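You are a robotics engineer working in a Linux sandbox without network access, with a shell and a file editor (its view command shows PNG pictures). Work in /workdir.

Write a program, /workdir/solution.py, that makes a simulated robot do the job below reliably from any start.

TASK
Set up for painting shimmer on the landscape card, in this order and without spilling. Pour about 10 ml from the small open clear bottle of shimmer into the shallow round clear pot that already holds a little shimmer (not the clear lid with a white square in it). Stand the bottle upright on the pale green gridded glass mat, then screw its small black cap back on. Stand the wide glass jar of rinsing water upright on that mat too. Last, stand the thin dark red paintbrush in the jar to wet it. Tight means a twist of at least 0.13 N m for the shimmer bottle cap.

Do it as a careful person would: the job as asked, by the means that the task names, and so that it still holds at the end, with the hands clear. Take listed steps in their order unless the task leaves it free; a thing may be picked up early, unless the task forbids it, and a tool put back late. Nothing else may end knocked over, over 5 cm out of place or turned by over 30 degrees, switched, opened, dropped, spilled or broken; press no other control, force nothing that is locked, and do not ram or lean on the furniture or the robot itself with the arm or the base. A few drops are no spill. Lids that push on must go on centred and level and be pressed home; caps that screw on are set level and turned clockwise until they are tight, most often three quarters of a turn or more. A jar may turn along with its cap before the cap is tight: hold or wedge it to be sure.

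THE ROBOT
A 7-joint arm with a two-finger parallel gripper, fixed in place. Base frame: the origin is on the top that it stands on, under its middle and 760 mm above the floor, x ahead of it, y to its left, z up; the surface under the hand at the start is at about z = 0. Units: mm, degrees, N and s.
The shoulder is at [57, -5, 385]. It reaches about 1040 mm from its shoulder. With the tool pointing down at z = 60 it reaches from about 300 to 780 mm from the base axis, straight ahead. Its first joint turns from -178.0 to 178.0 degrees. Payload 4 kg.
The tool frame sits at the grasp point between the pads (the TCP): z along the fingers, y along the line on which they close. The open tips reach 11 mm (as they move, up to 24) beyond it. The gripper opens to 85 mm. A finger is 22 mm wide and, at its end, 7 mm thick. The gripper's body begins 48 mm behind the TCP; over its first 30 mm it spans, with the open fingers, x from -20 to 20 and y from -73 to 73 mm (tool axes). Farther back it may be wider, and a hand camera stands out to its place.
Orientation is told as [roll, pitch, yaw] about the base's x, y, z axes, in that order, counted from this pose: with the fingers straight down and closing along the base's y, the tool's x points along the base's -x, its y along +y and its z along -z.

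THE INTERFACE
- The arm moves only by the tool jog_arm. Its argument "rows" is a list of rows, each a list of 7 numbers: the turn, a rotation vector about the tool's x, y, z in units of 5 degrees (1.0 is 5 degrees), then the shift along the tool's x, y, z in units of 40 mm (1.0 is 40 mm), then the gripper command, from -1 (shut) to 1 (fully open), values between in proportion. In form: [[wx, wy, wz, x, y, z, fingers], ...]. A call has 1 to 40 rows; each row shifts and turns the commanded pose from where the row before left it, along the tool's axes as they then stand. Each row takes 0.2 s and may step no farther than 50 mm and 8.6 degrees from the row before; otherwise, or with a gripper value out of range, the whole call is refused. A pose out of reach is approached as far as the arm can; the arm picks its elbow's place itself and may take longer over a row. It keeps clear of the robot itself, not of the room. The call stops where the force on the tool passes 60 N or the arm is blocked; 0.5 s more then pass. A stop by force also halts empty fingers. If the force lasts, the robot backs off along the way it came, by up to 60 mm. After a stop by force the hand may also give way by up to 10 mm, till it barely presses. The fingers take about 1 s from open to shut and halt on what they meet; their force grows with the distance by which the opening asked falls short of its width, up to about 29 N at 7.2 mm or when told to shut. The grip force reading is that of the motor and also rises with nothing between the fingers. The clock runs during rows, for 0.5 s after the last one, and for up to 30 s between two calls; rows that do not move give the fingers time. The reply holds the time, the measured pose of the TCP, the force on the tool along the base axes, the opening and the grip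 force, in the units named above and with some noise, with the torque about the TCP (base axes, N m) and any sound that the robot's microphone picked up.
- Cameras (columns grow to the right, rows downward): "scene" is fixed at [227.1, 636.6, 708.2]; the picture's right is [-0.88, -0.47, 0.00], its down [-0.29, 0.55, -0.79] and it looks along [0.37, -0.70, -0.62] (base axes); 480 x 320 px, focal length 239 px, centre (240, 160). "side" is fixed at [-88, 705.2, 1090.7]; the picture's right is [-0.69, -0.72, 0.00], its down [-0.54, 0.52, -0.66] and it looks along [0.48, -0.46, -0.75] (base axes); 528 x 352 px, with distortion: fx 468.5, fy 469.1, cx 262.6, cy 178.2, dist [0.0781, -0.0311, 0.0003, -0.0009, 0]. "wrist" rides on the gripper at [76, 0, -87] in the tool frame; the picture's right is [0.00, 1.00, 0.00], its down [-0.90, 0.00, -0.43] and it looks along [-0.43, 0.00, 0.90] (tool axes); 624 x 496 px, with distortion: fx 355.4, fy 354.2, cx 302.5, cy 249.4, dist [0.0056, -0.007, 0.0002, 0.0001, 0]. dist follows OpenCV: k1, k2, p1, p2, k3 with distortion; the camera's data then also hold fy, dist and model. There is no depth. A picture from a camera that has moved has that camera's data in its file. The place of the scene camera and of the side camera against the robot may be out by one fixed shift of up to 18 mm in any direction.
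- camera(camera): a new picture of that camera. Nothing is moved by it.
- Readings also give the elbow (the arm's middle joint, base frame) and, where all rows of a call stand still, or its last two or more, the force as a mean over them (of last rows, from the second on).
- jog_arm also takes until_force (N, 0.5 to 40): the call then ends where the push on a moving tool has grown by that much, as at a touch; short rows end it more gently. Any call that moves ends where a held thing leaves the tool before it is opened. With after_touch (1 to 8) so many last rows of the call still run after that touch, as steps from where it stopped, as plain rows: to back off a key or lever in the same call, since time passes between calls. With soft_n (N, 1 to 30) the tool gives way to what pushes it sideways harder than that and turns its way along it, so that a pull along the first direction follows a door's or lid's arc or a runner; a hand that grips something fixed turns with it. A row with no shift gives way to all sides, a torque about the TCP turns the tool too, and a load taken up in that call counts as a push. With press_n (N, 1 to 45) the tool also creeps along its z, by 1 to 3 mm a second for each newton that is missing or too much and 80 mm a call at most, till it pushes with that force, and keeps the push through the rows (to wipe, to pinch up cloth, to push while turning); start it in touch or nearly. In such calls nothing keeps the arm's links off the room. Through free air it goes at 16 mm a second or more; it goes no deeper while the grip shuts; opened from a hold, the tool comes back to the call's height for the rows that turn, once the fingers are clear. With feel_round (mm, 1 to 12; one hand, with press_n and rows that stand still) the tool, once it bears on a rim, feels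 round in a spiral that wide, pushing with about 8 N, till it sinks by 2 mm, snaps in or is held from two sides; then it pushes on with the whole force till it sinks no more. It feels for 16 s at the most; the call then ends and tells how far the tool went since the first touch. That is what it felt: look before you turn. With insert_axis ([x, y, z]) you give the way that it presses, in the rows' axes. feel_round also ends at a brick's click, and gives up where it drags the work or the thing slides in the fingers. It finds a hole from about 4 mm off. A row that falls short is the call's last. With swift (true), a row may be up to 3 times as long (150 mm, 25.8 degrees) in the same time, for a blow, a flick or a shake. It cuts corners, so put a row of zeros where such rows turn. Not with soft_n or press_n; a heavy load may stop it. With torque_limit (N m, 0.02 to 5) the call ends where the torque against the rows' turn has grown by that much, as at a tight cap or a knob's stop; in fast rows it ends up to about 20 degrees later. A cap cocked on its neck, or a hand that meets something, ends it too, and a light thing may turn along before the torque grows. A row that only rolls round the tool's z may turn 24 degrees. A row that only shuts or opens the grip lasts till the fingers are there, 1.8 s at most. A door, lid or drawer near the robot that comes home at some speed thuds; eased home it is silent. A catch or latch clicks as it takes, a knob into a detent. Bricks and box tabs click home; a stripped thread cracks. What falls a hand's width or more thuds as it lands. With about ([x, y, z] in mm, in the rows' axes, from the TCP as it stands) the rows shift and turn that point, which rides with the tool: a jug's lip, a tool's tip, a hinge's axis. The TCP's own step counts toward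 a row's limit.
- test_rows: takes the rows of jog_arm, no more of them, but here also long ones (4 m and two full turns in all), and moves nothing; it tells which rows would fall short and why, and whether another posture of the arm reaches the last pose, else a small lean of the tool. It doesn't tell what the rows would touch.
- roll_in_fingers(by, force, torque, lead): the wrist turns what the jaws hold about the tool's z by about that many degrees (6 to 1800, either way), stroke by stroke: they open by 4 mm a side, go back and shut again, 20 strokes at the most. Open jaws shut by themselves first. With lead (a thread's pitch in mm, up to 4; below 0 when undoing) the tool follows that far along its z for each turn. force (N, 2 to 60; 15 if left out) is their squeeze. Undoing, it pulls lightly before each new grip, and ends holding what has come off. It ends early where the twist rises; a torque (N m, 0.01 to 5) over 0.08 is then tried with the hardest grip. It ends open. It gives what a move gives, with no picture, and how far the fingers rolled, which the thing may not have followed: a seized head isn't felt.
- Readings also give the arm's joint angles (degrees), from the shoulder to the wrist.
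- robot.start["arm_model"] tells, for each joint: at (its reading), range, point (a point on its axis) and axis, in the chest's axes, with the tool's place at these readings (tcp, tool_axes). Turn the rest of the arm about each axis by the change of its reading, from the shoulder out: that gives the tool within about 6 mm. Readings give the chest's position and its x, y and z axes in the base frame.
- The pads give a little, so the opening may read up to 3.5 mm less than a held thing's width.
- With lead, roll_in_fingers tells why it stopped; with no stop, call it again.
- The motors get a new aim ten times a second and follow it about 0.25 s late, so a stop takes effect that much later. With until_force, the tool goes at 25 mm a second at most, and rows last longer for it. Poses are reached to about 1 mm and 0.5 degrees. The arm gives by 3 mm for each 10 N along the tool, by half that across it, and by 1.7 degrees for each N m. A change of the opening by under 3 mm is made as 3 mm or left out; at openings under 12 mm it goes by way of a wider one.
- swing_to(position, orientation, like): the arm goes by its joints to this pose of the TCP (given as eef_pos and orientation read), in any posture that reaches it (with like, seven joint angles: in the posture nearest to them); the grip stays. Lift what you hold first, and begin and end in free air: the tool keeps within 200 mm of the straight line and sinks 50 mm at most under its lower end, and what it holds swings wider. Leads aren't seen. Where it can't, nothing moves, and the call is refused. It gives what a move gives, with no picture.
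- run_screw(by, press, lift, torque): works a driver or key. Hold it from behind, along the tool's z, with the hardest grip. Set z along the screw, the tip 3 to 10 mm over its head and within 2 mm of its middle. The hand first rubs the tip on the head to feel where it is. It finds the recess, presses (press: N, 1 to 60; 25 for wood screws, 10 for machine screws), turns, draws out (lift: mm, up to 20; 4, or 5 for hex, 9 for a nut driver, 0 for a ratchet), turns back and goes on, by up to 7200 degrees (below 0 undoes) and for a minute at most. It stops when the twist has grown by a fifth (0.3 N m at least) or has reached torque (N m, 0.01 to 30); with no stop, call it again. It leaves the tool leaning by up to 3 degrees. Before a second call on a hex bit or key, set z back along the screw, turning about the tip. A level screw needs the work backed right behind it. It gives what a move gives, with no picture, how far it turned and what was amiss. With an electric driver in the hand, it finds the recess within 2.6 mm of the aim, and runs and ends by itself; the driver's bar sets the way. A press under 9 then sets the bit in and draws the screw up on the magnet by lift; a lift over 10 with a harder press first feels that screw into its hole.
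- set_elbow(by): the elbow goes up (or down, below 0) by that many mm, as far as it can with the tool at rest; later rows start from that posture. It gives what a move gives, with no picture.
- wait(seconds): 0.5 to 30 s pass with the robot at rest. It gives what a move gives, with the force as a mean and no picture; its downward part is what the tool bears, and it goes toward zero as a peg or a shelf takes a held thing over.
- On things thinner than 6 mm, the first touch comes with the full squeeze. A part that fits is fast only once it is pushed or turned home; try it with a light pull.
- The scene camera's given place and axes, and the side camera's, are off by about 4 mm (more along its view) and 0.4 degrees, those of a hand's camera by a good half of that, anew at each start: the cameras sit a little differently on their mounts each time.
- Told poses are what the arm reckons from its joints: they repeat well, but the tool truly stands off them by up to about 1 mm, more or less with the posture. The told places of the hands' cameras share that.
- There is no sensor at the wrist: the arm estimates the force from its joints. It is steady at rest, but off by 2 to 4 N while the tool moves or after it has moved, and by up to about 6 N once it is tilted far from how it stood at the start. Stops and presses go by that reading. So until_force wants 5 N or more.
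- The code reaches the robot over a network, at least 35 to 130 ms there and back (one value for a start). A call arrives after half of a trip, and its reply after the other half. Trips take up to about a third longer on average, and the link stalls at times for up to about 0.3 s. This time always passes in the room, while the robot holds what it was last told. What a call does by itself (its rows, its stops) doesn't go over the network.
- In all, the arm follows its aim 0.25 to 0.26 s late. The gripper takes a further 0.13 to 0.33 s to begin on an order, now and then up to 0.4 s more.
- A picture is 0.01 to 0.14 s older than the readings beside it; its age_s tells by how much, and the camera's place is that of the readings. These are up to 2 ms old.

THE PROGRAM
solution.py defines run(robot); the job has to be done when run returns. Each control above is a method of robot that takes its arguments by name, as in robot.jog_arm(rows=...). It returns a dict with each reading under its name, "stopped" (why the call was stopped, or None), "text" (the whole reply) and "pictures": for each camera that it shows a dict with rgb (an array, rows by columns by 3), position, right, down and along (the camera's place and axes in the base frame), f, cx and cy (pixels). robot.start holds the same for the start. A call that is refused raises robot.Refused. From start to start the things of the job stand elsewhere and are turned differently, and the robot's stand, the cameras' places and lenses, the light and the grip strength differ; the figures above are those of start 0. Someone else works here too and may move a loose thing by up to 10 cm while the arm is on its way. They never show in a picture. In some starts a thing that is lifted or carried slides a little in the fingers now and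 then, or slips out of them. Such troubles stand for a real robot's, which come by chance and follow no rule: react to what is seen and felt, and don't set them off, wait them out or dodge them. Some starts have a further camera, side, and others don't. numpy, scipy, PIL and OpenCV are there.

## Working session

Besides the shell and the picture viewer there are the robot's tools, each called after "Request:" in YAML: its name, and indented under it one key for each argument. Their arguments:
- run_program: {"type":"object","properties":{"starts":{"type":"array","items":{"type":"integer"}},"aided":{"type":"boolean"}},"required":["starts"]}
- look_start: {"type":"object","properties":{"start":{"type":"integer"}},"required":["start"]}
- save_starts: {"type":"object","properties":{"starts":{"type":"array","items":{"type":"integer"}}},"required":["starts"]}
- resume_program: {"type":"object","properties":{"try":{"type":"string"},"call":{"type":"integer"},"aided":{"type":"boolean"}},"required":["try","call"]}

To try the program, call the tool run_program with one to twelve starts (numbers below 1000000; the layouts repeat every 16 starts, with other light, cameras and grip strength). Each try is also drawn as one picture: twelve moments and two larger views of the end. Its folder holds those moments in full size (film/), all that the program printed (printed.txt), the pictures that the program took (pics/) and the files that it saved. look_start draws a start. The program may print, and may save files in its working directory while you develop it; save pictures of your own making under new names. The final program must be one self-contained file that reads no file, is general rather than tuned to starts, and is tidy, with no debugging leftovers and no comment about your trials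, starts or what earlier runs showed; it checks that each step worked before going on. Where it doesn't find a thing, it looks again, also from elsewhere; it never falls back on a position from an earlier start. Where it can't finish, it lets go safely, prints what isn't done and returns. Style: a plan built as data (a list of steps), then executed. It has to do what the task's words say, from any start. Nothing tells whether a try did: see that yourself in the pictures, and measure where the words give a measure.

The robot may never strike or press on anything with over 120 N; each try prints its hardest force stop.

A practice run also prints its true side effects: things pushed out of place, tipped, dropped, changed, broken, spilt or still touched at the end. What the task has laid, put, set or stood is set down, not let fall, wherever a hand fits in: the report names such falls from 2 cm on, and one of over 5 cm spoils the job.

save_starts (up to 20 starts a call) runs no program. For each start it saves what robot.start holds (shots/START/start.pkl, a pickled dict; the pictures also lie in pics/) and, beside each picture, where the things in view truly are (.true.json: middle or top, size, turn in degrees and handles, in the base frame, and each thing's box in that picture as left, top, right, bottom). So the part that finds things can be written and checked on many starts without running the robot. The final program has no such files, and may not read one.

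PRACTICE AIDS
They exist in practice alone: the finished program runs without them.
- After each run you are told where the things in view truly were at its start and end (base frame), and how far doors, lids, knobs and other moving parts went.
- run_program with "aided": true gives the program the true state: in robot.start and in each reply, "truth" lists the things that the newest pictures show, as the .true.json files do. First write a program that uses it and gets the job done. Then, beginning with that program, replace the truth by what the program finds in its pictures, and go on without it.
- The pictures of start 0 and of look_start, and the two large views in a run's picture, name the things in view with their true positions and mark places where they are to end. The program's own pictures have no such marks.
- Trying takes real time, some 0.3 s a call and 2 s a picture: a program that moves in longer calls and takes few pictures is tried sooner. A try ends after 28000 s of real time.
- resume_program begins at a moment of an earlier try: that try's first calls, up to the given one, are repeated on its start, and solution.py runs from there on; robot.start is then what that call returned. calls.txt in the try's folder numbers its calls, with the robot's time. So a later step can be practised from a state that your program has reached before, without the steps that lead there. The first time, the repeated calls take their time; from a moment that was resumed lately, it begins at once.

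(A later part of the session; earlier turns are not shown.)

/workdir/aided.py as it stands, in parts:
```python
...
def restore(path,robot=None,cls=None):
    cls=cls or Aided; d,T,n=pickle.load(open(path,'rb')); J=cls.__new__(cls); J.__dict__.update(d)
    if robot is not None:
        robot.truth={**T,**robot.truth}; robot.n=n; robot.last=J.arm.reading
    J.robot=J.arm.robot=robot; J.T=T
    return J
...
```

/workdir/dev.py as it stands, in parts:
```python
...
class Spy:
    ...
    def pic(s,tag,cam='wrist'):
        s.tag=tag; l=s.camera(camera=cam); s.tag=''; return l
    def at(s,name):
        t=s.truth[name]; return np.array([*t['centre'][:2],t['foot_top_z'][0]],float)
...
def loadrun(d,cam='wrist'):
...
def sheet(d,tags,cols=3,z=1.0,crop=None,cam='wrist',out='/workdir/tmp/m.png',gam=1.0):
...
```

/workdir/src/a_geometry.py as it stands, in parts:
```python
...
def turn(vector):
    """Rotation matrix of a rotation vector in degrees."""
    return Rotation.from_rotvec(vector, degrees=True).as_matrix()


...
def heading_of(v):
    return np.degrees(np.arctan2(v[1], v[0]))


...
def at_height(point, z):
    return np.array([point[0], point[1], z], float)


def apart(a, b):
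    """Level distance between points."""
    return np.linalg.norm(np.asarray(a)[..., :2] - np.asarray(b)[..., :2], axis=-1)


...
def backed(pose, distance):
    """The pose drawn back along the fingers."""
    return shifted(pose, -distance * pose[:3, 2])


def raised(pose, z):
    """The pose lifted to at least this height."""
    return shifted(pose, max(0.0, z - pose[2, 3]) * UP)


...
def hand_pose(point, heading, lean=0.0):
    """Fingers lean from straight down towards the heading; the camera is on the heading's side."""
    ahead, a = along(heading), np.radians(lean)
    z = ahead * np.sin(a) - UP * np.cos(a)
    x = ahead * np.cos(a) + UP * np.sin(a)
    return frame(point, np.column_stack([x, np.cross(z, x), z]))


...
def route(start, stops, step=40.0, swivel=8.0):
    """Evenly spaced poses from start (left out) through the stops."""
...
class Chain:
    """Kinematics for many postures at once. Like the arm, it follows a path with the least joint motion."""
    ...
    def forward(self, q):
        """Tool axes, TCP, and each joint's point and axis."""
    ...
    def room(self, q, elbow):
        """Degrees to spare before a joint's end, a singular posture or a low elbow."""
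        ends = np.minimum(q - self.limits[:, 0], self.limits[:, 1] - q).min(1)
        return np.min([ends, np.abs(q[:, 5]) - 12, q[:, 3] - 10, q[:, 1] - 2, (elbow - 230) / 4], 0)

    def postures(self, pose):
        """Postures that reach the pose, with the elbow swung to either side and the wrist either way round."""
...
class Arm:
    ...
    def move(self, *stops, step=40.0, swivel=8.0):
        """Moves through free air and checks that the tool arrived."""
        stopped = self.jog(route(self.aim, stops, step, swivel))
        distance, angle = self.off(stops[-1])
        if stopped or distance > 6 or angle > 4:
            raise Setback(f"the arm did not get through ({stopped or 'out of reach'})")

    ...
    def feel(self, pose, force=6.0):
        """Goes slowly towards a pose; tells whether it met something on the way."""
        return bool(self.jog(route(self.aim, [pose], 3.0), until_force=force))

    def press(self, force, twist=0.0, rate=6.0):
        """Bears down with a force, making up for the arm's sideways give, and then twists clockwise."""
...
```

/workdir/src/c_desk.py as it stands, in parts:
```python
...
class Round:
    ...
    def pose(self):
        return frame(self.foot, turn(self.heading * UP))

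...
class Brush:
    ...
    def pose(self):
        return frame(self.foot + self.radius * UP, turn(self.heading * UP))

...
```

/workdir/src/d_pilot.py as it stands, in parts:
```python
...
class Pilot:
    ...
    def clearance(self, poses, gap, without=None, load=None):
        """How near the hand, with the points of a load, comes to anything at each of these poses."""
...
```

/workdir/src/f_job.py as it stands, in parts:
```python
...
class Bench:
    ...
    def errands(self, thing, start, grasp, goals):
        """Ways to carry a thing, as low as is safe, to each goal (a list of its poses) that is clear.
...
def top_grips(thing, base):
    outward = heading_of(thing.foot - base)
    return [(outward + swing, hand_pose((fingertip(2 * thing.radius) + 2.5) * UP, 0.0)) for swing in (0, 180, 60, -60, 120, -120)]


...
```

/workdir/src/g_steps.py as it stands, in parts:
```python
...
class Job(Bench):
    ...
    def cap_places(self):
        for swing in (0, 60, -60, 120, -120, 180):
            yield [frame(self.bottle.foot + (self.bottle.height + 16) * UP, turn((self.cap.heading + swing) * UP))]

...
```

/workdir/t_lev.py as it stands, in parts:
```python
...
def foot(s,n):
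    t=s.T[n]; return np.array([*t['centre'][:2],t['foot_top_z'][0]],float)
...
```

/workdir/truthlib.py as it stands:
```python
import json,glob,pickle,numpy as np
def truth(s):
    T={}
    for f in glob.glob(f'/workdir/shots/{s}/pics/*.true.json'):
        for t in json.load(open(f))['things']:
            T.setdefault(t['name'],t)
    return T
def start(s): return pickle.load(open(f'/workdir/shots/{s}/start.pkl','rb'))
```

Request:
run_program:
  starts: [3,0]
  aided: true

```text
start 3: the program ran to its end; ended at 374 s after 179 calls; force stops 0; side effects: none; picture: runs/018_start3/film.png
truly, at the start (base frame, mm): shimmer bottle middle [489.0, 568.0, 37.0], turned 20.0 degrees; clear shimmer pot middle [508.0, 458.0, 15.0], turned 103.0 degrees; glass craft mat middle [383.0, 340.0, 3.0], turned 0.0 degrees; rinsing jar middle [306.0, 740.0, 37.0], turned 71.0 degrees; fine red paintbrush middle [292.0, 410.0, 7.0], turned -85.0 degrees; sealed leaf stamp pack middle [160.0, 758.0, 390.0], turned 0.0 degrees; ochre pastel lid middle [123.0, 401.0, 12.0], turned 86.0 degrees; peach pastel lid middle [117.0, 492.0, 12.0], turned 103.0 degrees; ochre pastel pan middle [123.0, 401.0, 7.0], turned 86.0 degrees; peach pastel pan middle [117.0, 492.0, 7.0], turned 103.0 degrees; blue paintbrush middle [130.0, 573.0, 9.0], turned 0.0 degrees; white brush tray middle [130.0, 595.0, 7.0], turned 0.0 degrees; yellow paintbrush middle [130.0, 610.0, 8.0], turned 0.0 degrees; empty cellophane sleeve middle [51.0, 292.0, 1.0], its own corners [[26.0, 219.0, 0.0], [108.0, 239.0, 1.0], [76.0, 365.0, 2.0], [-6.0, 345.0, 2.0]], 100% lying open
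truly, at the end (base frame, mm): shimmer bottle middle [423.0, 474.0, 42.0], turned -155.0 degrees; clear shimmer pot middle [508.0, 458.0, 15.0], turned 103.0 degrees; glass craft mat middle [383.0, 340.0, 3.0], turned 0.0 degrees; rinsing jar middle [356.0, 272.0, 42.0], turned 71.0 degrees; fine red paintbrush middle [352.0, 298.0, 78.0], turned -78.0 degrees; landscape card middle [438.0, 348.0, 7.0], turned -46.0 degrees; cloud stencil pack middle [624.0, 322.0, 4.0], turned 9.0 degrees; shimmer bottle cap middle [423.0, 474.0, 75.0], turned 50.0 degrees; red rubber stamp strip middle [644.0, 327.0, 2.0], turned -9.0 degrees; empty cellophane sleeve middle [51.0, 292.0, 1.0], its own corners [[26.0, 219.0, 0.0], [108.0, 239.0, 1.0], [76.0, 365.0, 2.0], [-6.0, 345.0, 2.0]], 100% lying open; ochre pastel lid middle [123.0, 401.0, 12.0], turned 86.0 degrees; ochre pastel pan middle [123.0, 401.0, 7.0], turned 86.0 degrees; peach pastel lid middle [117.0, 492.0, 12.0], turned 103.0 degrees; clear pot lid middle [633.0, 485.0, 5.0], turned -134.0 degrees
sh
#161 jog_arm  1 t 339.9 [289.6, 438.5, 30.0] [0.2, 0.0, -85.0] F [0.0, 1.2, -0.2] M [-0.62, -0.14, -0.18] gap 4.4 34.0 q [84, 61, 35, 97, 128, -40, -105] mean force: [0.1, 1.15, -0.17]
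#162 camera wrist wet_brush:wet_brush
#163 jog_arm  4 t 341.6 [289.1, 439.1, 49.6] [0.1, -0.1, -85.0] F [-0.5, 0.5, 0.5] M [-0.28, -0.07, -0.22] gap 4.4 33.3 q [85, 59, 37, 97, 129, -42, -106]
#164 jog_arm  24 t 346.9 [357.0, 270.4, 228.4] [-0.1, 75.8, -77.6] F [0.2, 3.0, -0.7] M [-0.09, 0.1, 0.28] gap 4.4 34.3 q [0, 56, 5, 122, 106, -80, -1]
#165 camera wrist wet_brush:wet_brush
#166 jog_arm  8 t 349.2 [356.9, 271.2, 153.2] [-0.1, 75.9, -77.6] F [-1.2, 3.9, -2.5] M [0.01, 0.13, 0.08] gap 4.4 34.4 q [0, 68, 4, 117, 103, -78, 6]
#167 jog_arm  10 t 351.8 [351.1, 297.2, 126.9] [-0.2, 63.0, -77.9] F [0.0, 1.5, -1.6] M [-0.01, 0.18, 0.1] gap 4.4 34.0 q [8, 62, 5, 122, 95, -67, 5]
#168 camera wrist wet_brush:wet_brush
#169 jog_arm  1 t 353.1 [351.2, 297.2, 126.6] [-0.2, 63.0, -77.9] F [0.2, 1.2, -1.7] M [0.04, 0.21, 0.12] gap 22.1 0.0 q [8, 62, 5, 122, 95, -67, 4] mean force: [0.19, 1.18, -1.72]
#170 camera wrist wet_brush:wet_brush
#171 jog_arm  1 t 354.4 [351.1, 297.2, 126.6] [-0.2, 63.0, -77.9] F [0.2, 1.1, -1.8] M [0.04, 0.2, 0.11] gap 29.9 0.0 q [8, 62, 5, 122, 95, -67, 4] mean force: [0.17, 1.29, -1.8]
#172 jog_arm  6 t 356.2 [368.3, 223.2, 165.0] [-0.1, 63.0, -77.9] F [0.3, 3.3, -2.7] M [-0.12, 0.29, 0.09] gap 29.9 0.0 q [0, 56, 11, 120, 108, -72, -1]
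#173 jog_arm  1 t 357.9 [367.9, 223.4, 164.8] [-0.2, 63.0, -77.9] F [-0.9, 1.9, -3.2] M [0.06, 0.3, -0.14] gap 84.9 0.0 q [0, 56, 11, 120, 108, -72, -1] mean force: [-0.59, 2.2, -3.12]
#174 jog_arm  12 t 361.0 [258.1, 548.4, 419.0] [-0.4, 62.8, -78.0] F [-1.1, 1.7, -1.8] M [-0.21, -0.09, -0.1] gap 84.9 0.1 q [42, 22, -7, 112, 90, -44, -55]
#175 swing_to  0 t 368.2 [450.9, 272.1, 279.3] [0.0, -25.2, -2.9] F [-0.9, 1.4, -0.1] M [-0.17, -0.1, -0.42] gap 84.9 0.2 q [4, 38, -65, 111, 69, 62, 75]
#176 jog_arm  6 t 370.0 [307.8, 273.8, 190.8] [-0.1, -25.2, -2.9] F [-0.5, 1.0, -0.1] M [-0.34, -0.07, -0.32] gap 84.9 0.1 q [27, 41, -58, 130, 80, 60, 35]
#177 camera wrist wet_brush/jar:view
#178 jog_arm  17 t 374.1 [373.0, 138.4, 122.5] [0.1, 50.8, -82.7] F [-0.2, 2.6, -0.3] M [-0.36, 0.13, -0.08] gap 84.9 0.0 q [-59, 86, -69, 121, 49, 35, 67]
#179 camera wrist wet_brush/jar:view
.
.
.
.
.
.
.
.
.
.
.
.
.
.
.
.
.
.
.
.
.
.
 survey #24 33s; pour #55 87s; stand_bottle #65 19s; screw_cap #123 120s; stand_jar #146 34s; wet_brush #179 42s

start 0: the program ran to its end; ended at 144 s after 69 calls; force stops 0; side effects: none; picture: runs/018_start0/film.png
truly, at the start (base frame, mm): shimmer bottle middle [727.0, 102.0, 37.0], turned 4.0 degrees; clear shimmer pot middle [464.0, 205.0, 15.0], turned 30.0 degrees; glass craft mat middle [370.0, 111.0, 3.0], turned -45.0 degrees; rinsing jar middle [632.0, 446.0, 37.0], turned -133.0 degrees; fine red paintbrush middle [279.0, 144.0, 7.0], turned 4.0 degrees; cloud stencil pack middle [527.0, -72.0, 4.0], turned -36.0 degrees; clear pot lid middle [649.0, 37.0, 5.0], turned -179.0 degrees; small glaze swatch middle [650.0, 34.0, 3.0], turned -16.0 degrees; red rubber stamp strip middle [545.0, -82.0, 2.0], turned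 -54.0 degrees; landscape card middle [415.0, 78.0, 7.0], turned -91.0 degrees; white mixing cup middle [559.0, 255.0, 20.0], turned -45.0 degrees
truly, at the end (base frame, mm): shimmer bottle middle [394.0, 258.0, 42.0], turned -38.0 degrees; clear shimmer pot middle [464.0, 205.0, 15.0], turned 30.0 degrees; glass craft mat middle [370.0, 111.0, 3.0], turned -45.0 degrees; rinsing jar middle [632.0, 446.0, 37.0], turned -133.0 degrees; fine red paintbrush middle [279.0, 144.0, 7.0], turned 4.0 degrees; shimmer bottle cap middle [269.0, -155.0, 7.0], turned -45.0 degrees; landscape card middle [415.0, 78.0, 7.0], turned -91.0 degrees; cloud stencil pack middle [527.0, -72.0, 4.0], turned -36.0 degrees; red rubber stamp strip middle [545.0, -82.0, 2.0], turned -54.0 degrees; clear pot lid middle [649.0, 37.0, 5.0], turned -179.0 degrees; small glaze swatch middle [650.0, 34.0, 3.0], turned -16.0 degrees; navy card middle [608.0, -268.0, 0.0], turned 41.0 degrees; white mixing cup middle [559.0, 255.0, 20.0], turned -45.0 degrees; ochre pastel lid middle [229.0, 338.0, 12.0], turned 41.0 degrees; ochre pastel pan middle [229.0, 338.0, 7.0], turned 41.0 degrees; empty cellophane sleeve middle [101.0, 312.0, 1.0], its own corners [[31.0, 278.0, 0.0], [104.0, 234.0, 1.0], [171.0, 346.0, 2.0], [98.0, 389.0, 2.0]], 100% lying open
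ol got
#57 jog_arm  1 t 118.5 [393.8, 257.9, 36.5] [-0.1, 54.8, 146.4] F [2.6, 1.0, 1.9] M [0.24, 0.63, -0.46] gap 70.5 0.2 q [46, 80, -39, 105, -88, -93, -1] mean force: [2.84, 0.96, 1.96]
#58 jog_arm  6 t 120.3 [334.9, 296.4, 85.8] [0.0, 54.8, 146.9] F [3.6, 0.3, 1.5] M [0.45, 0.7, -0.63] gap 70.5 0.1 q [53, 76, -44, 104, -97, -98, -1]
#59 jog_arm  1 t 121.5 [335.1, 296.4, 85.7] [0.0, 54.8, 146.9] F [3.5, 0.2, 1.5] M [0.46, 0.68, -0.62] gap 85.1 0.1 q [53, 76, -44, 104, -97, -98, -1] mean force: [3.45, 0.29, 1.51]
#60 jog_arm  27 t 127.5 [352.1, 281.9, 174.3] [-0.1, -25.1, -30.0] F [-0.1, -0.9, 1.5] M [0.27, 0.25, -0.12] gap 85.1 0.1 q [43, 39, -28, 116, -120, -52, -144]
#61 camera wrist stand_bottle/bottle:view
#62 jog_arm  9 t 130.8 [531.2, 63.7, 278.9] [-0.2, -25.1, -29.9] F [-0.7, -0.2, 0.1] M [0.11, 0.13, -0.11] gap 85.1 0.0 q [-2, 25, -29, 112, -129, -43, -91]
#63 swing_to  0 t 136.2 [463.4, 252.9, 279.1] [-0.1, -25.1, 69.7] F [0.4, -1.1, 1.0] M [0.12, 0.12, -0.1] gap 85.1 0.0 q [-26, 69, -101, 111, -106, -68, -19]
#64 jog_arm  5 t 137.8 [377.3, 212.9, 175.0] [0.3, -25.5, 69.5] F [-0.1, -0.9, 1.4] M [0.18, 0.18, 0.22] gap 85.1 0.1 q [-30, 75, -91, 134, -86, -60, -39]
#65 camera wrist stand_bottle/bottle:view
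#66 jog_arm  12 t 141.6 [361.7, -123.1, 136.6] [0.2, 30.7, 19.1] F [-3.5, -1.8, 1.1] M [0.29, -0.6, 0.24] gap 85.1 0.1 q [-47, 72, -69, 103, -120, -93, -28]
#67 camera wrist screw_cap/cap:view
#68 jog_arm  9 t 144.2 [304.1, -62.9, 137.0] [-0.1, 30.9, 69.2] F [-0.5, 0.4, 0.9] M [0.18, -0.12, 0.15] gap 85.1 0.1 q [-29, 71, -74, 131, -109, -93, -26]
#69 camera wrist screw_cap/cap:view
Traceback (most recent call last):
  File "/workdir/aided.py", line 40, in go
    try: getattr(J,step.__name__)()
         ~~~~~~~~~~~~~~~~~~~~~~~~^^
  File "/workdir/src/g_steps.py", line 53, in screw_cap
    self.fetch(cap, lambda: top_grips(cap, self.desk.base), 50, self.cap_places)
    ~~~~~~~~~~^^^^^^^^^^^^^^^^^^^^^^^^^^^^^^^^^^^^^^^^^^^^^^^^^^^^^^^^^^^^^^^^^^
  File "/workdir/src/f_job.py", line 103, in fetch
    grip, way = self.plan_grip(thing, grips(), opening, goals)
                ~~~~~~~~~~~~~~^^^^^^^^^^^^^^^^^^^^^^^^^^^^^^^^
  File "/workdir/src/f_job.py", line 141, in plan_grip
    raise Trouble(f"there is no safe grip on the {thing.name}")
dev.Trouble: there is no safe grip on the cap
.
.
.
.
.
.
.
.
.
.
.
.
.
.
.
.
.
.
.
.
.
.
 survey #22 28s; pour #53 91s; stand_bottle #65 24s; FAILED screw the cap on #69 Trouble('there is no safe grip on the cap')
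```

```bash
cd /workdir && grep NOTE runs/018_start3/printed.txt; sed -n 128,168p runs/018_start3/printed.txt | cut -c1-200; python -c "
from dev import *
sheet('runs/018_start3',[135,140,155,160,162,165,168,170,179],3,.7,gam=.75)
"; cat > t_cap.py <<'EOF'
from aided import *
J=restore('runs/018_start0/state_failed.pkl'); cap=J.cap
np.set_printoptions(precision=0,suppress=True,linewidth=200)
for cap.heading,grip in top_grips(cap,J.desk.base):
    hand=cap.pose@grip; ap=route(backed(hand,STANDOFF),[hand],12); q=J.arm.chain.postures(hand)
    _,_,pts,_=J.arm.chain.forward(q)
    print(round(cap.heading),J.pilot.clearance(ap,50,cap),len(q),J.arm.chain.room(q,pts[:,3,2]),len(list(J.errands(cap,hand,np.linalg.inv(grip),J.cap_places()))))
print(q,J.arm.chain.limits)
EOF
python t_cap.py
```

```text
  NOTE cap touch 66.2021794071932
  NOTE cap turned 63.70077847764719
  NOTE cap down 63.70171243162619
  NOTE cap top 101.3
  NOTE mat touch 29.2
#124 jog_arm  10 t 264.1 [314.5, 692.4, 185.2] [-0.1, -25.2, 100.6] F [-0.4, 1.9, -1.5] M [-0.38, -0.16, -0.14] gap 85.1 0.0 q [76, 59, 29, 63, 127, -52, 66]
#125 camera wrist stand_jar/jar:view
#126 jog_arm  6 t 266.0 [294.3, 693.9, 186.1] [0.1, -25.3, 75.2] F [-0.2, 0.9, -0.4] M [-0.34, 0.03, -0.05] gap 85.1 0.1 q [89, 57, 39, 71, 126, -43, 39]
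#127 camera wrist stand_jar/jar:view
#128 jog_arm  9 t 270.6 [352.0, 406.4, 280.2] [0.2, -25.4, 75.2] F [0.7, 2.5, -0.5] M [-0.57, 0.02, -0.17] gap 85.1 0.0 q [75, 24, 38, 113, 128, -36, 73]
#129 swing_to  0 t 277.9 [233.8, 492.4, 352.6] [0.0, 48.1, -68.5] F [-0.1, 2.6, -0.1] M [-0.45, -0.02, 0.04] gap 85.1 0.2 q [86, 28, 54, 114, 99, -69, -58]
#130 jog_arm  9 t 280.3 [329.1, 681.4, 109.4] [0.0, 48.1, -68.4] F [-0.3, 2.4, -0.7] M [-0.42, 0.09, 0.09] gap 85.1 0.0 q [72, 71, 40, 75, 75, -66, -59]
#131 camera wrist stand_jar:fetch
#132 jog_arm  1 t 281.2 [328.7, 681.1, 109.3] [0.0, 48.1, -68.5] F [0.2, 3.1, -1.0] M [-0.46, 0.19, 0.17] gap 85.1 0.0 q [72, 71, 40, 75, 75, -66, -59] mean force: [0.1, 3.13, -1.11]
#133 jog_arm  2 t 282.2 [312.7, 722.7, 69.9] [0.0, 48.0, -68.5] F [-0.6, 1.6, -1.1] M [-0.09, 0.01, -0.19] gap 85.1 0.1 q [73, 77, 37, 67, 74, -61, -63]
#134 jog_arm {'until_force': 10} 6 t 284.0 [305.8, 740.4, 52.2] [0.0, 48.0, -68.5] F [0.7, 0.3, -1.7] M [0.12, 0.07, 0.15] gap 85.1 0.0 q [74, 80, 37, 62, 73, -59, -65]
#135 jog_arm  1 t 285.9 [305.6, 740.1, 52.8] [0.0, 48.1, -68.3] F [1.4, 1.5, -1.5] M [0.0, 0.08, 0.3] gap 69.7 37.5 q [74, 80, 38, 62, 72, -60, -65] mean force: [0.99, 1.41, -0.95]
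#136 camera wrist stand_jar:stand_jar
#137 jog_arm  4 t 287.4 [304.9, 740.3, 71.9] [0.0, 48.1, -68.3] F [1.0, 2.1, -4.0] M [-0.24, 0.31, 0.17] gap 69.7 37.3 q [74, 78, 38, 64, 74, -60, -66]
#138 jog_arm  33 t 294.6 [356.0, 272.1, 79.4] [0.0, 48.2, -68.3] F [0.8, 1.7, -4.2] M [-0.2, 0.35, 0.18] gap 69.7 36.9 q [41, 71, 47, 118, 90, -92, 1]
#139 jog_arm {'until_force': 6.0} 9 t 297.2 [355.0, 272.6, 58.0] [0.0, 48.2, -68.3] F [1.0, 2.2, -3.2] M [-0.24, 0.28, -0.06] gap 69.7 37.9 q [41, 74, 46, 116, 88, -92, 2] stopped in row 9: the force 
#140 jog_arm  1 t 298.3 [355.1, 272.7, 58.1] [0.0, 48.2, -68.3] F [1.7, 1.6, -0.8] M [-0.19, 0.31, -0.02] gap 85.1 0.0 q [41, 74, 46, 116, 88, -92, 2] mean force: [1.45, 1.83, -1.58]
#141 jog_arm  6 t 300.2 [379.5, 213.0, 115.6] [0.1, 48.1, -68.3] F [0.2, 3.0, -0.5] M [-0.51, 0.09, -0.02] gap 85.1 0.1 q [34, 68, 52, 115, 99, -95, 2]
#142 jog_arm  1 t 301.0 [379.1, 213.3, 115.0] [0.0, 48.2, -68.3] F [0.2, 2.6, -1.2] M [-0.39, 0.11, -0.04] gap 85.1 0.1 q [34, 68, 52, 115, 99, -95, 2] mean force: [0.19, 2.56, -1.17]
#143 jog_arm  15 t 305.3 [306.9, 274.6, 190.5] [-0.4, -25.3, -2.6] F [-1.4, 0.9, 1.0] M [-0.18, 0.0, -0.36] gap 85.1 0.1 q [114, 42, 67, 133, 128, -21, -13]
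#144 camera wrist stand_jar/jar:view
#145 jog_arm  17 t 309.4 [372.2, 138.7, 122.6] [0.0, 50.6, -82.7] F [0.3, 1.7, 0.6] M [-0.56, 0.0, 0.02] gap 85.1 0.1 q [12, 62, 40, 124, 103, -84, 8]
#146 camera wrist stand_jar/jar:view
#147 jog_arm  15 t 313.8 [298.6, 409.5, 165.2] [-0.1, -5.4, -2.9] F [0.3, 0.6, -0.9] M [-0.29, -0.06, -0.16] gap 85.1 0.1 q [95, 48, 52, 103, 136, -49, -27]
#148 camera wrist wet_brush/paintbrush:view
#149 jog_arm  15 t 317.5 [292.2, 416.3, 165.6] [-0.1, -5.3, 97.0] F [0.0, 1.0, -0.8] M [-0.39, 0.08, -0.13] gap 85.1 0.1 q [72, 38, 20, 104, 154, -38, 61]
#150 camera wrist wet_brush/paintbrush:view
#151 jog_arm  5 t 320.6 [315.3, 306.3, 252.1] [-0.1, -5.4, 96.9] F [0.6, 0.6, -0.7] M [-0.12, 0.32, -0.24] gap 85.1 0.1 q [66, 22, 25, 113, 161, -45, 67]
#152 swing_to  0 t 329.9 [318.8, 278.4, 250.4] [-0.2, 0.2, -85.0] F [-0.2, 1.4, 0.6] M [-0.47, 0.1, -0.13] gap 85.1 0.1 q [86, 28, 54, 114, 151, -53, -101]
#153 jog_arm  7 t 331.8 [290.0, 438.6, 116.5] [0.1, -0.2, -85.0] F [-0.4, 1.1, -1.0] M [-0.19, -0.14, -0.21] gap 85.1 0.0 q [88, 53, 43, 97, 135, -49, -110]
#154 camera wrist wet_brush:fetch
#155 jog_arm  1 t 333.7 [290.0, 438.7, 116.4] [0.2, -0.1, -85.0] F [-0.4, 1.0, -1.0] M [-0.16, -0.13, -0.21] gap 22.1 0.0 q [88, 53, 42, 97, 135, -49, -110] mean force: [-0.38, 1.07, -1.04]
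#156 jog_arm  2 t 334.7 [289.9, 439.5, 56.6] [0.2, -0.1, -85.0] F [-0.7, 0.4, -1.2] M [-0.3, -0.04, 0.03] gap 22.1 0.1 q [85, 58, 37, 97, 130, -42, -107]
#157 jog_arm {'until_force': 10} 5 t 336.2 [289.3, 438.8, 31.4] [0.1, 0.0, -85.0] F [0.0, -0.3, -0.7] M [-0.31, 0.0, -0.25] gap 22.1 0.0 q [84, 61, 35, 97, 128, -40, -106]
#158 jog_arm {'until_force': 6.0} 3 t 337.6 [289.7, 438.4, 29.2] [0.1, -0.1, -85.0] F [-1.6, 0.0, 0.1] M [-0.45, -0.31, -0.15] gap 22.1 0.1 q [84, 61, 35, 97, 128, -40, -105] stopped in row 3: the for
  NOTE mat touch 29.2
#159 jog_arm  1 t 338.4 [289.5, 438.5, 30.0] [0.2, -0.1, -85.0] F [0.1, 1.1, -0.3] M [-0.61, -0.12, -0.19] gap 22.1 0.1 q [84, 61, 35, 97, 128, -40, -105]
#160 camera wrist wet_brush:wet_brush
#161 jog_arm  1 t 339.9 [289.6, 438.5, 30.0] [0.2, 0.0, -85.0] F [0.0, 1.2, -0.2] M [-0.62, -0.14, -0.18] gap 4.4 34.0 q [84, 61, 35, 97, 128, -40, -105] mean force: [0.1, 1.15, -0.17]
#162 camera wrist wet_brush:wet_brush
#163 jog_arm  4 t 341.6 [289.1, 439.1, 49.6] [0.1, -0.1, -85.0] F [-0.5, 0.5, 0.5] M [-0.28, -0.07, -0.22] gap 4.4 33.3 q [85, 59, 37, 97, 129, -42, -106]
-37 [40. 40. 40. 40. 40. 40. 40. 40.] 30 [ 6.  5.  5.  5.  3.  4.  3.  1.  2.  4.  5.  3.  3.  2.  2.  6.  5.  5.  5.  3.  4.  3. -4.  2.  4.  5.  3.  3.  2.  2.] 6
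143 [40. 40. 40. 40. 40. 40. 40. 40.] 30 [ 6.  5.  5.  5.  3.  4.  2. -4.  2.  4.  5.  3.  3.  2.  2.  6.  5.  5.  5.  3.  4.  2. -4.  2.  4.  5.  3.  3.  2.  2.] 6
23 [40. 40. 40. 40. 40. 40. 40. 40.] 30 [ 6.  5.  5.  5.  3.  4.  2.  1.  2.  4.  5. -0.  3.  2.  2.  6.  5.  5.  5. -3.  4.  2. -4.  2.  4.  5.  3.  3.  2.  2.] 6
-97 [40. 40. 40. 40. 40. 40. 40. 40.] 30 [ 6.  5.  5. -0.  3.  4.  2.  1.  2.  4.  5.  3.  3.  2.  2.  6.  5.  5.  5.  3.  4.  2. -4.  2.  4. -4.  3.  3.  2.  2.] 6
83 [40. 40. 40. 40. 40. 40. 40. 40.] 30 [ 6.  5.  5.  5.  3.  4.  2.  1.  2.  4. -5.  3.  3.  2.  2.  6.  5.  5. -0.  3.  4.  2. -4.  2.  4.  5.  3.  3.  2.  2.] 6
-157 [40. 40. 40. 40. 40. 40. 40. 40.] 30 [ 6.  5.  5.  5. -3.  4.  2.  1.  2.  4.  5.  3.  3.  2.  2.  6.  5.  5.  5.  3.  4.  2. -4.  2.  4.  5.  0.  3.  2.  2.] 6
[[ -83.   93.  -75.  139.  103.   83.  146.]
 [ -79.   80.  -63.  140.  105.   65.  142.]
 [ -70.   67.  -46.  140.  109.   45.  135.]
 [ -60.   59.  -31.  140.  118.   30.  125.]
 [ -18.   55.   25.  142.   57.  -24. -178.]
 [ -25.   53.   16.  141.   44.  -19. -164.]
 [ -32.   52.    7.  141.   22.  -14. -142.]
 [ -37.   52.    0.  141.    1.  -13. -121.]
 [ -42.   53.   -6.  141.  -21.  -14.  -99.]
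 [ -48.   54.  -15.  141.  -43.  -18.  -76.]
 [ -56.   57.  -26.  140.  -57.  -26.  -61.]
 [ -13.   57.   33.  142. -116.   30.   -5.]
 [  -1.   66.   51.  142. -106.   47.  -16.]
 [   8.   79.   68.  143. -101.   68.  -22.]
 [  13.   92.   81.  143.  -99.   86.  -26.]
 [ -83.   93.  -75.  139.  -77.  -83.  -34.]
 [ -79.   80.  -63.  140.  -75.  -65.  -38.]
 [ -70.   67.  -46.  140.  -71.  -45.  -45.]
 [ -60.   59.  -31.  140.  -62.  -30.  -55.]
 [ -18.   55.   25.  142. -123.   24.    2.]
 [ -25.   53.   16.  141. -136.   19.   16.]
 [ -32.   52.    7.  141. -158.   14.   38.]
 [ -37.   52.    0.  141. -179.   13.   59.]
 [ -42.   53.   -6.  141.  159.   14.   81.]
 [ -48.   54.  -15.  141.  137.   18.  104.]
 [ -56.   57.  -26.  140.  123.   26.  119.]
 [ -13.   57.   33.  142.   64.  -30.  175.]
 [  -1.   66.   51.  142.   74.  -47.  164.]
 [   8.   79.   68.  143.   79.  -68.  158.]
 [  13.   92.   81.  143.   81.  -86.  154.]] [[-175.  175.]
 [-126.  126.]
 [-175.  175.]
 [   2.  145.]
 [-175.  175.]
 [-117.  117.]
 [-175.  175.]]
```

View /workdir/tmp/m.png

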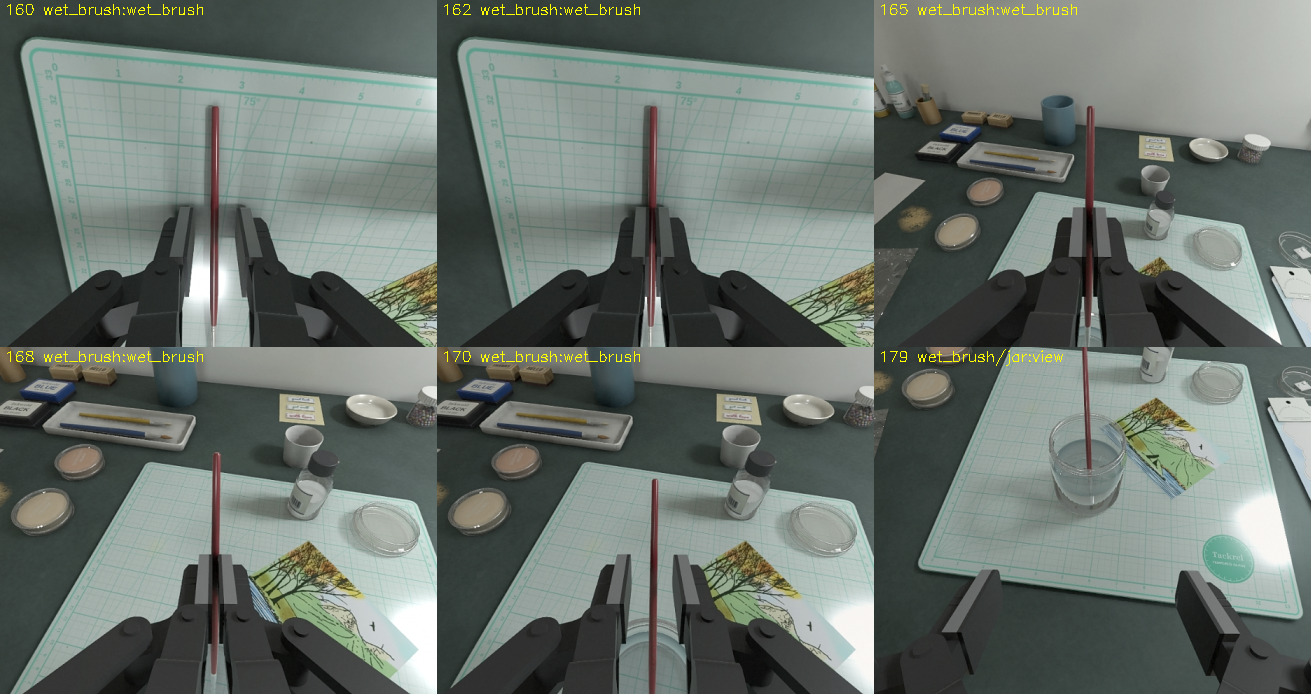

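```bash
cd /workdir && python - <<'EOF'
from dev import *
from truthlib import *
for s in list(range(16))+list(range(32,52)):
    T=truth(s); st=start(s); C=Chain(st); m=T['glass craft mat']; R=turn((m['yaw'])*UP)
    cap=np.array(T['shimmer bottle cap']['centre']) if 'shimmer bottle cap' in T else None
    if cap is None: print(s,'no cap'); continue
    q=C.postures(hand_pose(at_height(cap,26),0)); q2=C.postures(hand_pose(at_height(cap,111),0))
    print(s,C.foot.round(),cap,round(apart(cap,C.foot)),len(q) and q[:,3].min().round(),len(q2) and q2[:,3].min().round(),m['centre'],m['yaw'],((cap-m['centre'])@R).round(), [ (n,round(apart(T[n]['centre'],C.foot))) for n in ('shimmer bottle','rinsing jar','fine red paintbrush','clear shimmer pot') if n in T])
EOF
```

```text
0 no cap
1 [60. -0.  0.] [450. 130.   7.] 411 112.0 112.0 [333.0, 390.0, 3.0] 0.0 [ 117. -260.    4.] [('shimmer bottle', 794), ('rinsing jar', 769), ('fine red paintbrush', 445), ('clear shimmer pot', 609)]
2 [60.  0.  0.] [500.  30.   7.] 441 106.0 106.0 [383.0, 290.0, 3.0] 0.0 [ 117. -260.    4.] [('shimmer bottle', 791), ('rinsing jar', 703), ('fine red paintbrush', 306), ('clear shimmer pot', 498)]
3 no cap
4 no cap
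5 no cap
6 [60.  0.  0.] [350.  80.   7.] 301 132.0 132.0 [233.0, 340.0, 3.0] 0.0 [ 117. -260.    4.] [('shimmer bottle', 786), ('rinsing jar', 724), ('fine red paintbrush', 326), ('clear shimmer pot', 376)]
7 no cap
8 no cap
9 no cap
10 [60.  0.  0.] [450.  30.   7.] 391 116.0 116.0 [333.0, 290.0, 3.0] 0.0 [ 117. -260.    4.] [('shimmer bottle', 802), ('rinsing jar', 676), ('fine red paintbrush', 280), ('clear shimmer pot', 415)]
11 no cap
12 [60. -0.  0.] [450. 130.   7.] 411 112.0 112.0 [333.0, 390.0, 3.0] 0.0 [ 117. -260.    4.] [('shimmer bottle', 724), ('rinsing jar', 760), ('fine red paintbrush', 397), ('clear shimmer pot', 623)]
13 [60.  0.  0.] [500.  80.   7.] 447 105.0 105.0 [383.0, 340.0, 3.0] 0.0 [ 117. -260.    4.] [('shimmer bottle', 644), ('rinsing jar', 739), ('fine red paintbrush', 460), ('clear shimmer pot', 520)]
14 [60. -0.  0.] [500.  30.   7.] 441 106.0 106.0 [383.0, 290.0, 3.0] 0.0 [ 117. -260.    4.] [('shimmer bottle', 823), ('rinsing jar', 589), ('fine red paintbrush', 312), ('clear shimmer pot', 609)]
15 no cap
32 [60.  0.  0.] [ 269. -155.    7.] 260 139.0 140.0 [370.0, 111.0, 3.0] -45.0 [ 117. -260.    4.] [('shimmer bottle', 675), ('rinsing jar', 725), ('fine red paintbrush', 262), ('clear shimmer pot', 453)]
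33 no cap
34 no cap
35 [60.  0.  0.] [500.  80.   7.] 447 105.0 105.0 [383.0, 340.0, 3.0] 0.0 [ 117. -260.    4.] [('shimmer bottle', 712), ('rinsing jar', 780), ('fine red paintbrush', 471), ('clear shimmer pot', 641)]
36 [60. -0.  0.] [ 30. 350.   7.] 351 123.0 123.0 [290.0, 467.0, 3.0] -90.0 [ 117. -260.    4.] [('shimmer bottle', 545), ('rinsing jar', 736), ('fine red paintbrush', 651), ('clear shimmer pot', 601)]
37 [60. -0.  0.] [400. 130.   7.] 364 121.0 121.0 [283.0, 390.0, 3.0] 0.0 [ 117. -260.    4.] [('shimmer bottle', 883), ('rinsing jar', 791), ('fine red paintbrush', 314), ('clear shimmer pot', 460)]
38 no cap
39 no cap
40 no cap
41 [60.  0.  0.] [500.  30.   7.] 441 106.0 106.0 [383.0, 290.0, 3.0] 0.0 [ 117. -260.    4.] [('shimmer bottle', 584), ('rinsing jar', 703), ('fine red paintbrush', 338), ('clear shimmer pot', 506)]
42 [60. -0.  0.] [450.  30.   7.] 391 116.0 116.0 [333.0, 290.0, 3.0] 0.0 [ 117. -260.    4.] [('shimmer bottle', 802), ('rinsing jar', 676), ('fine red paintbrush', 280), ('clear shimmer pot', 415)]
43 [60. -0.  0.] [400.  30.   7.] 341 125.0 125.0 [283.0, 290.0, 3.0] 0.0 [ 117. -260.    4.] [('shimmer bottle', 697), ('rinsing jar', 626), ('fine red paintbrush', 253), ('clear shimmer pot', 417)]
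44 no cap
45 [60. -0.  0.] [500.  80.   7.] 447 105.0 105.0 [383.0, 340.0, 3.0] 0.0 [ 117. -260.    4.] [('shimmer bottle', 644), ('rinsing jar', 739), ('fine red paintbrush', 459), ('clear shimmer pot', 520)]
46 no cap
47 [60.  0.  0.] [550. 130.   7.] 507 92.0 92.0 [433.0, 390.0, 3.0] 0.0 [ 117. -260.    4.] [('shimmer bottle', 802), ('rinsing jar', 797), ('fine red paintbrush', 457), ('clear shimmer pot', 555)]
48 [60.  0.  0.] [ 269. -155.    7.] 260 139.0 140.0 [370.0, 111.0, 3.0] -45.0 [ 117. -260.    4.] [('shimmer bottle', 675), ('rinsing jar', 725), ('fine red paintbrush', 262), ('clear shimmer pot', 453)]
49 no cap
50 no cap
51 no cap
```

```bash
cd /workdir && sed -n 76,96p runs/018_start3/printed.txt | cut -c1-200; python - <<'EOF'
from dev import *
L=loadrun('runs/018_start3')
print([x['T'].get('shimmer bottle') for x in L if x['n'] in(81,90)]); print([x['T'].get('shimmer bottle cap') for x in L if x['n'] in(81,90)])
sheet('runs/018_start3',[73,78,81,84,90,103,108,110,112],3,1.3,crop=(140,170,470,440),gam=.7)
EOF
cat > solution.py <<'EOF'
import sys
sys.path.insert(0,'/workdir')
from aided import *
from truthlib import start
def run(robot):
    robot.start.setdefault('arm_model',start(3)['arm_model'])
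    r=Spy(robot,False); a=Arm(r); a.opening=0
    r.pic('x'); h=heading_of(a.pose[:3,0])
    def log(tag,pic=True):
        R=a.reading; s=''
        if pic:
            r.pic(tag); B=r.truth['shimmer bottle']; C=r.truth['shimmer bottle cap']; s=(B['centre'],B['tilt'],'cap',C['centre'],C['tilt'])
        print(tag,R['time'],R['eef_pos'],R['wrist_force'],*s,(R['stopped'] or '')[:30],*[l[:150] for l in R['text'].split('\n')[11:]])
    log('start')
    for off in ((1.5,0),(0,2.5),(-2.5,-2.5)):
        b=r.at('shimmer bottle')+[*off,0]
        a.move(hand_pose(at_height(b,109),h),step=5); a.feel(hand_pose(at_height(b,90),h)); log('touch')
        a.reading=r.jog_arm(rows=[[0,0,0,0,0,0,-1]]*3,press_n=8,feel_round=5); a.aim=a.pose; log('round')
        a.press(1); a.bearing_down=0
        a.move(raised(a.aim,112),step=4)
    print('.\n'*5)
EOF
```

```text
#76 jog_arm {'until_force': 10} 5 t 159.1 [500.0, 80.2, 25.5] [-0.1, -0.2, -169.7] F [0.9, 1.8, -1.2] M [-0.5, 0.18, -0.21] gap 49.9 0.0 q [-4, 57, -21, 105, 43, 26, -37]
#77 jog_arm  1 t 160.5 [499.8, 80.1, 25.4] [-0.1, -0.2, -169.7] F [0.8, 1.8, -1.4] M [-0.5, 0.18, -0.21] gap 25.5 38.3 q [-4, 57, -21, 105, 43, 26, -38] mean force: [0.83, 1.87, -1.34]
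#78 camera wrist screw_cap:screw_cap
#79 jog_arm  4 t 162.1 [500.0, 80.0, 45.8] [-0.1, -0.1, -169.7] F [0.9, 0.5, -1.6] M [-0.17, 0.2, -0.17] gap 25.5 37.8 q [-5, 55, -23, 106, 41, 28, -36]
#80 jog_arm  28 t 168.3 [421.6, 470.5, 117.7] [-0.1, -0.2, -169.7] F [-0.4, 0.4, -0.9] M [-0.08, -0.04, -0.21] gap 25.5 38.0 q [39, 59, -28, 72, 29, 56, -61]
#81 camera wrist screw_cap:screw_cap
#82 jog_arm  30 t 175.0 [421.4, 470.2, 118.2] [0.1, 0.2, 58.2] F [0.6, 2.1, 0.2] M [-0.57, 0.16, -0.18] gap 25.5 38.1 q [26, 74, -68, 71, 67, 75, 148]
#83 jog_arm  1 t 175.9 [439.7, 500.0, 117.0] [0.1, 0.2, 58.0] F [-0.3, 0.5, -0.3] M [-0.26, 0.07, -0.06] gap 25.5 37.8 q [30, 76, -67, 61, 66, 77, 153]
#84 camera wrist screw_cap:screw_cap
#85 jog_arm  1 t 176.8 [421.9, 471.1, 117.9] [0.1, 0.0, 58.1] F [-0.2, 0.3, -0.3] M [-0.12, 0.07, -0.4] gap 25.5 37.9 q [26, 74, -68, 71, 67, 75, 148]
#86 jog_arm  2 t 177.8 [421.9, 470.7, 107.9] [0.1, 0.2, 58.1] F [-0.9, 0.5, 0.4] M [-0.12, -0.02, -0.33] gap 25.5 37.8 q [26, 75, -67, 71, 68, 74, 147]
#87 jog_arm  1 t 178.6 [422.1, 470.8, 108.1] [0.1, 0.2, 58.1] F [-0.9, 0.8, 0.3] M [-0.18, -0.03, -0.32] gap 25.5 37.3 q [26, 75, -67, 71, 68, 74, 147]
#88 jog_arm  1 t 179.3 [420.7, 471.0, 108.2] [0.1, 0.2, 58.6] F [0.9, -0.4, -0.9] M [0.01, 0.26, -0.25] gap 25.5 37.6 q [26, 75, -67, 71, 68, 74, 148]
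#89 jog_arm  1 t 180.1 [420.9, 470.9, 108.2] [0.1, 0.2, 58.6] F [1.0, -0.4, -0.8] M [0.0, 0.28, -0.24] gap 25.5 37.7 q [26, 75, -67, 71, 68, 74, 148]
#90 camera wrist screw_cap:screw_cap
#91 jog_arm {'until_force': 6.0} 6 t 182.2 [421.5, 471.8, 96.6] [0.1, 0.2, 58.1] F [0.2, 1.3, -0.4] M [-0.25, 0.24, -0.27] gap 25.5 38.0 q [26, 76, -66, 71, 68, 73, 147] stopped in row 6: the force on
  NOTE cap touch 66.2021794071932
#92 jog_arm {'press_n': 12} 32 t 189.1 [421.0, 471.3, 95.0] [0.0, -0.1, -96.9] F [-0.1, 0.2, 10.1] M [-0.07, 0.08, -0.29] gap 25.5 37.6 q [35, 64, -37, 72, 40, 57, 5]
#93 jog_arm {'press_n': 12} 32 t 196.1 [422.0, 471.3, 93.9] [0.2, -0.2, 108.3] F [-1.1, -0.3, 11.9] M [-0.17, 0.11, -0.03] gap 25.5 37.5 q [53, 58, 2, 73, -2, 49, -122]
#94 jog_arm {'press_n': 1} 6 t 197.9 [422.1, 471.3, 94.1] [0.2, -0.1, 108.3] F [-0.7, 0.0, 0.3] M [-0.14, 0.08, -0.08] gap 25.5 38.0 q [53, 58, 2, 73, -2, 50, -122] mean force: [-0.94, -0.21, 1.85]
  NOTE cap turned 63.70077847764719
[{'name': 'shimmer bottle', 'centre': [421.0, 471.0, 42.0], 'size': [37.0, 37.0, 74.0], 'yaw': 23.0, 'tilt': 0, 'foot_top_z': [5.0, 79.0]}, {'name': 'shimmer bottle', 'centre': [421.0, 471.0, 42.0], 'size': [37.0, 37.0, 74.0], 'yaw': 23.0, 'tilt': 0, 'foot_top_z': [5.0, 79.0]}]
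[{'name': 'shimmer bottle cap', 'centre': [422.0, 471.0, 99.0], 'size': [26.0, 26.0, 14.0], 'yaw': 0.0, 'tilt': 0, 'foot_top_z': [92.0, 106.0]}, {'name': 'shimmer bottle cap', 'centre': [421.0, 471.0, 90.0], 'size': [26.0, 26.0, 14.0], 'yaw': -132.0, 'tilt': 0, 'foot_top_z': [82.0, 97.0]}]
```

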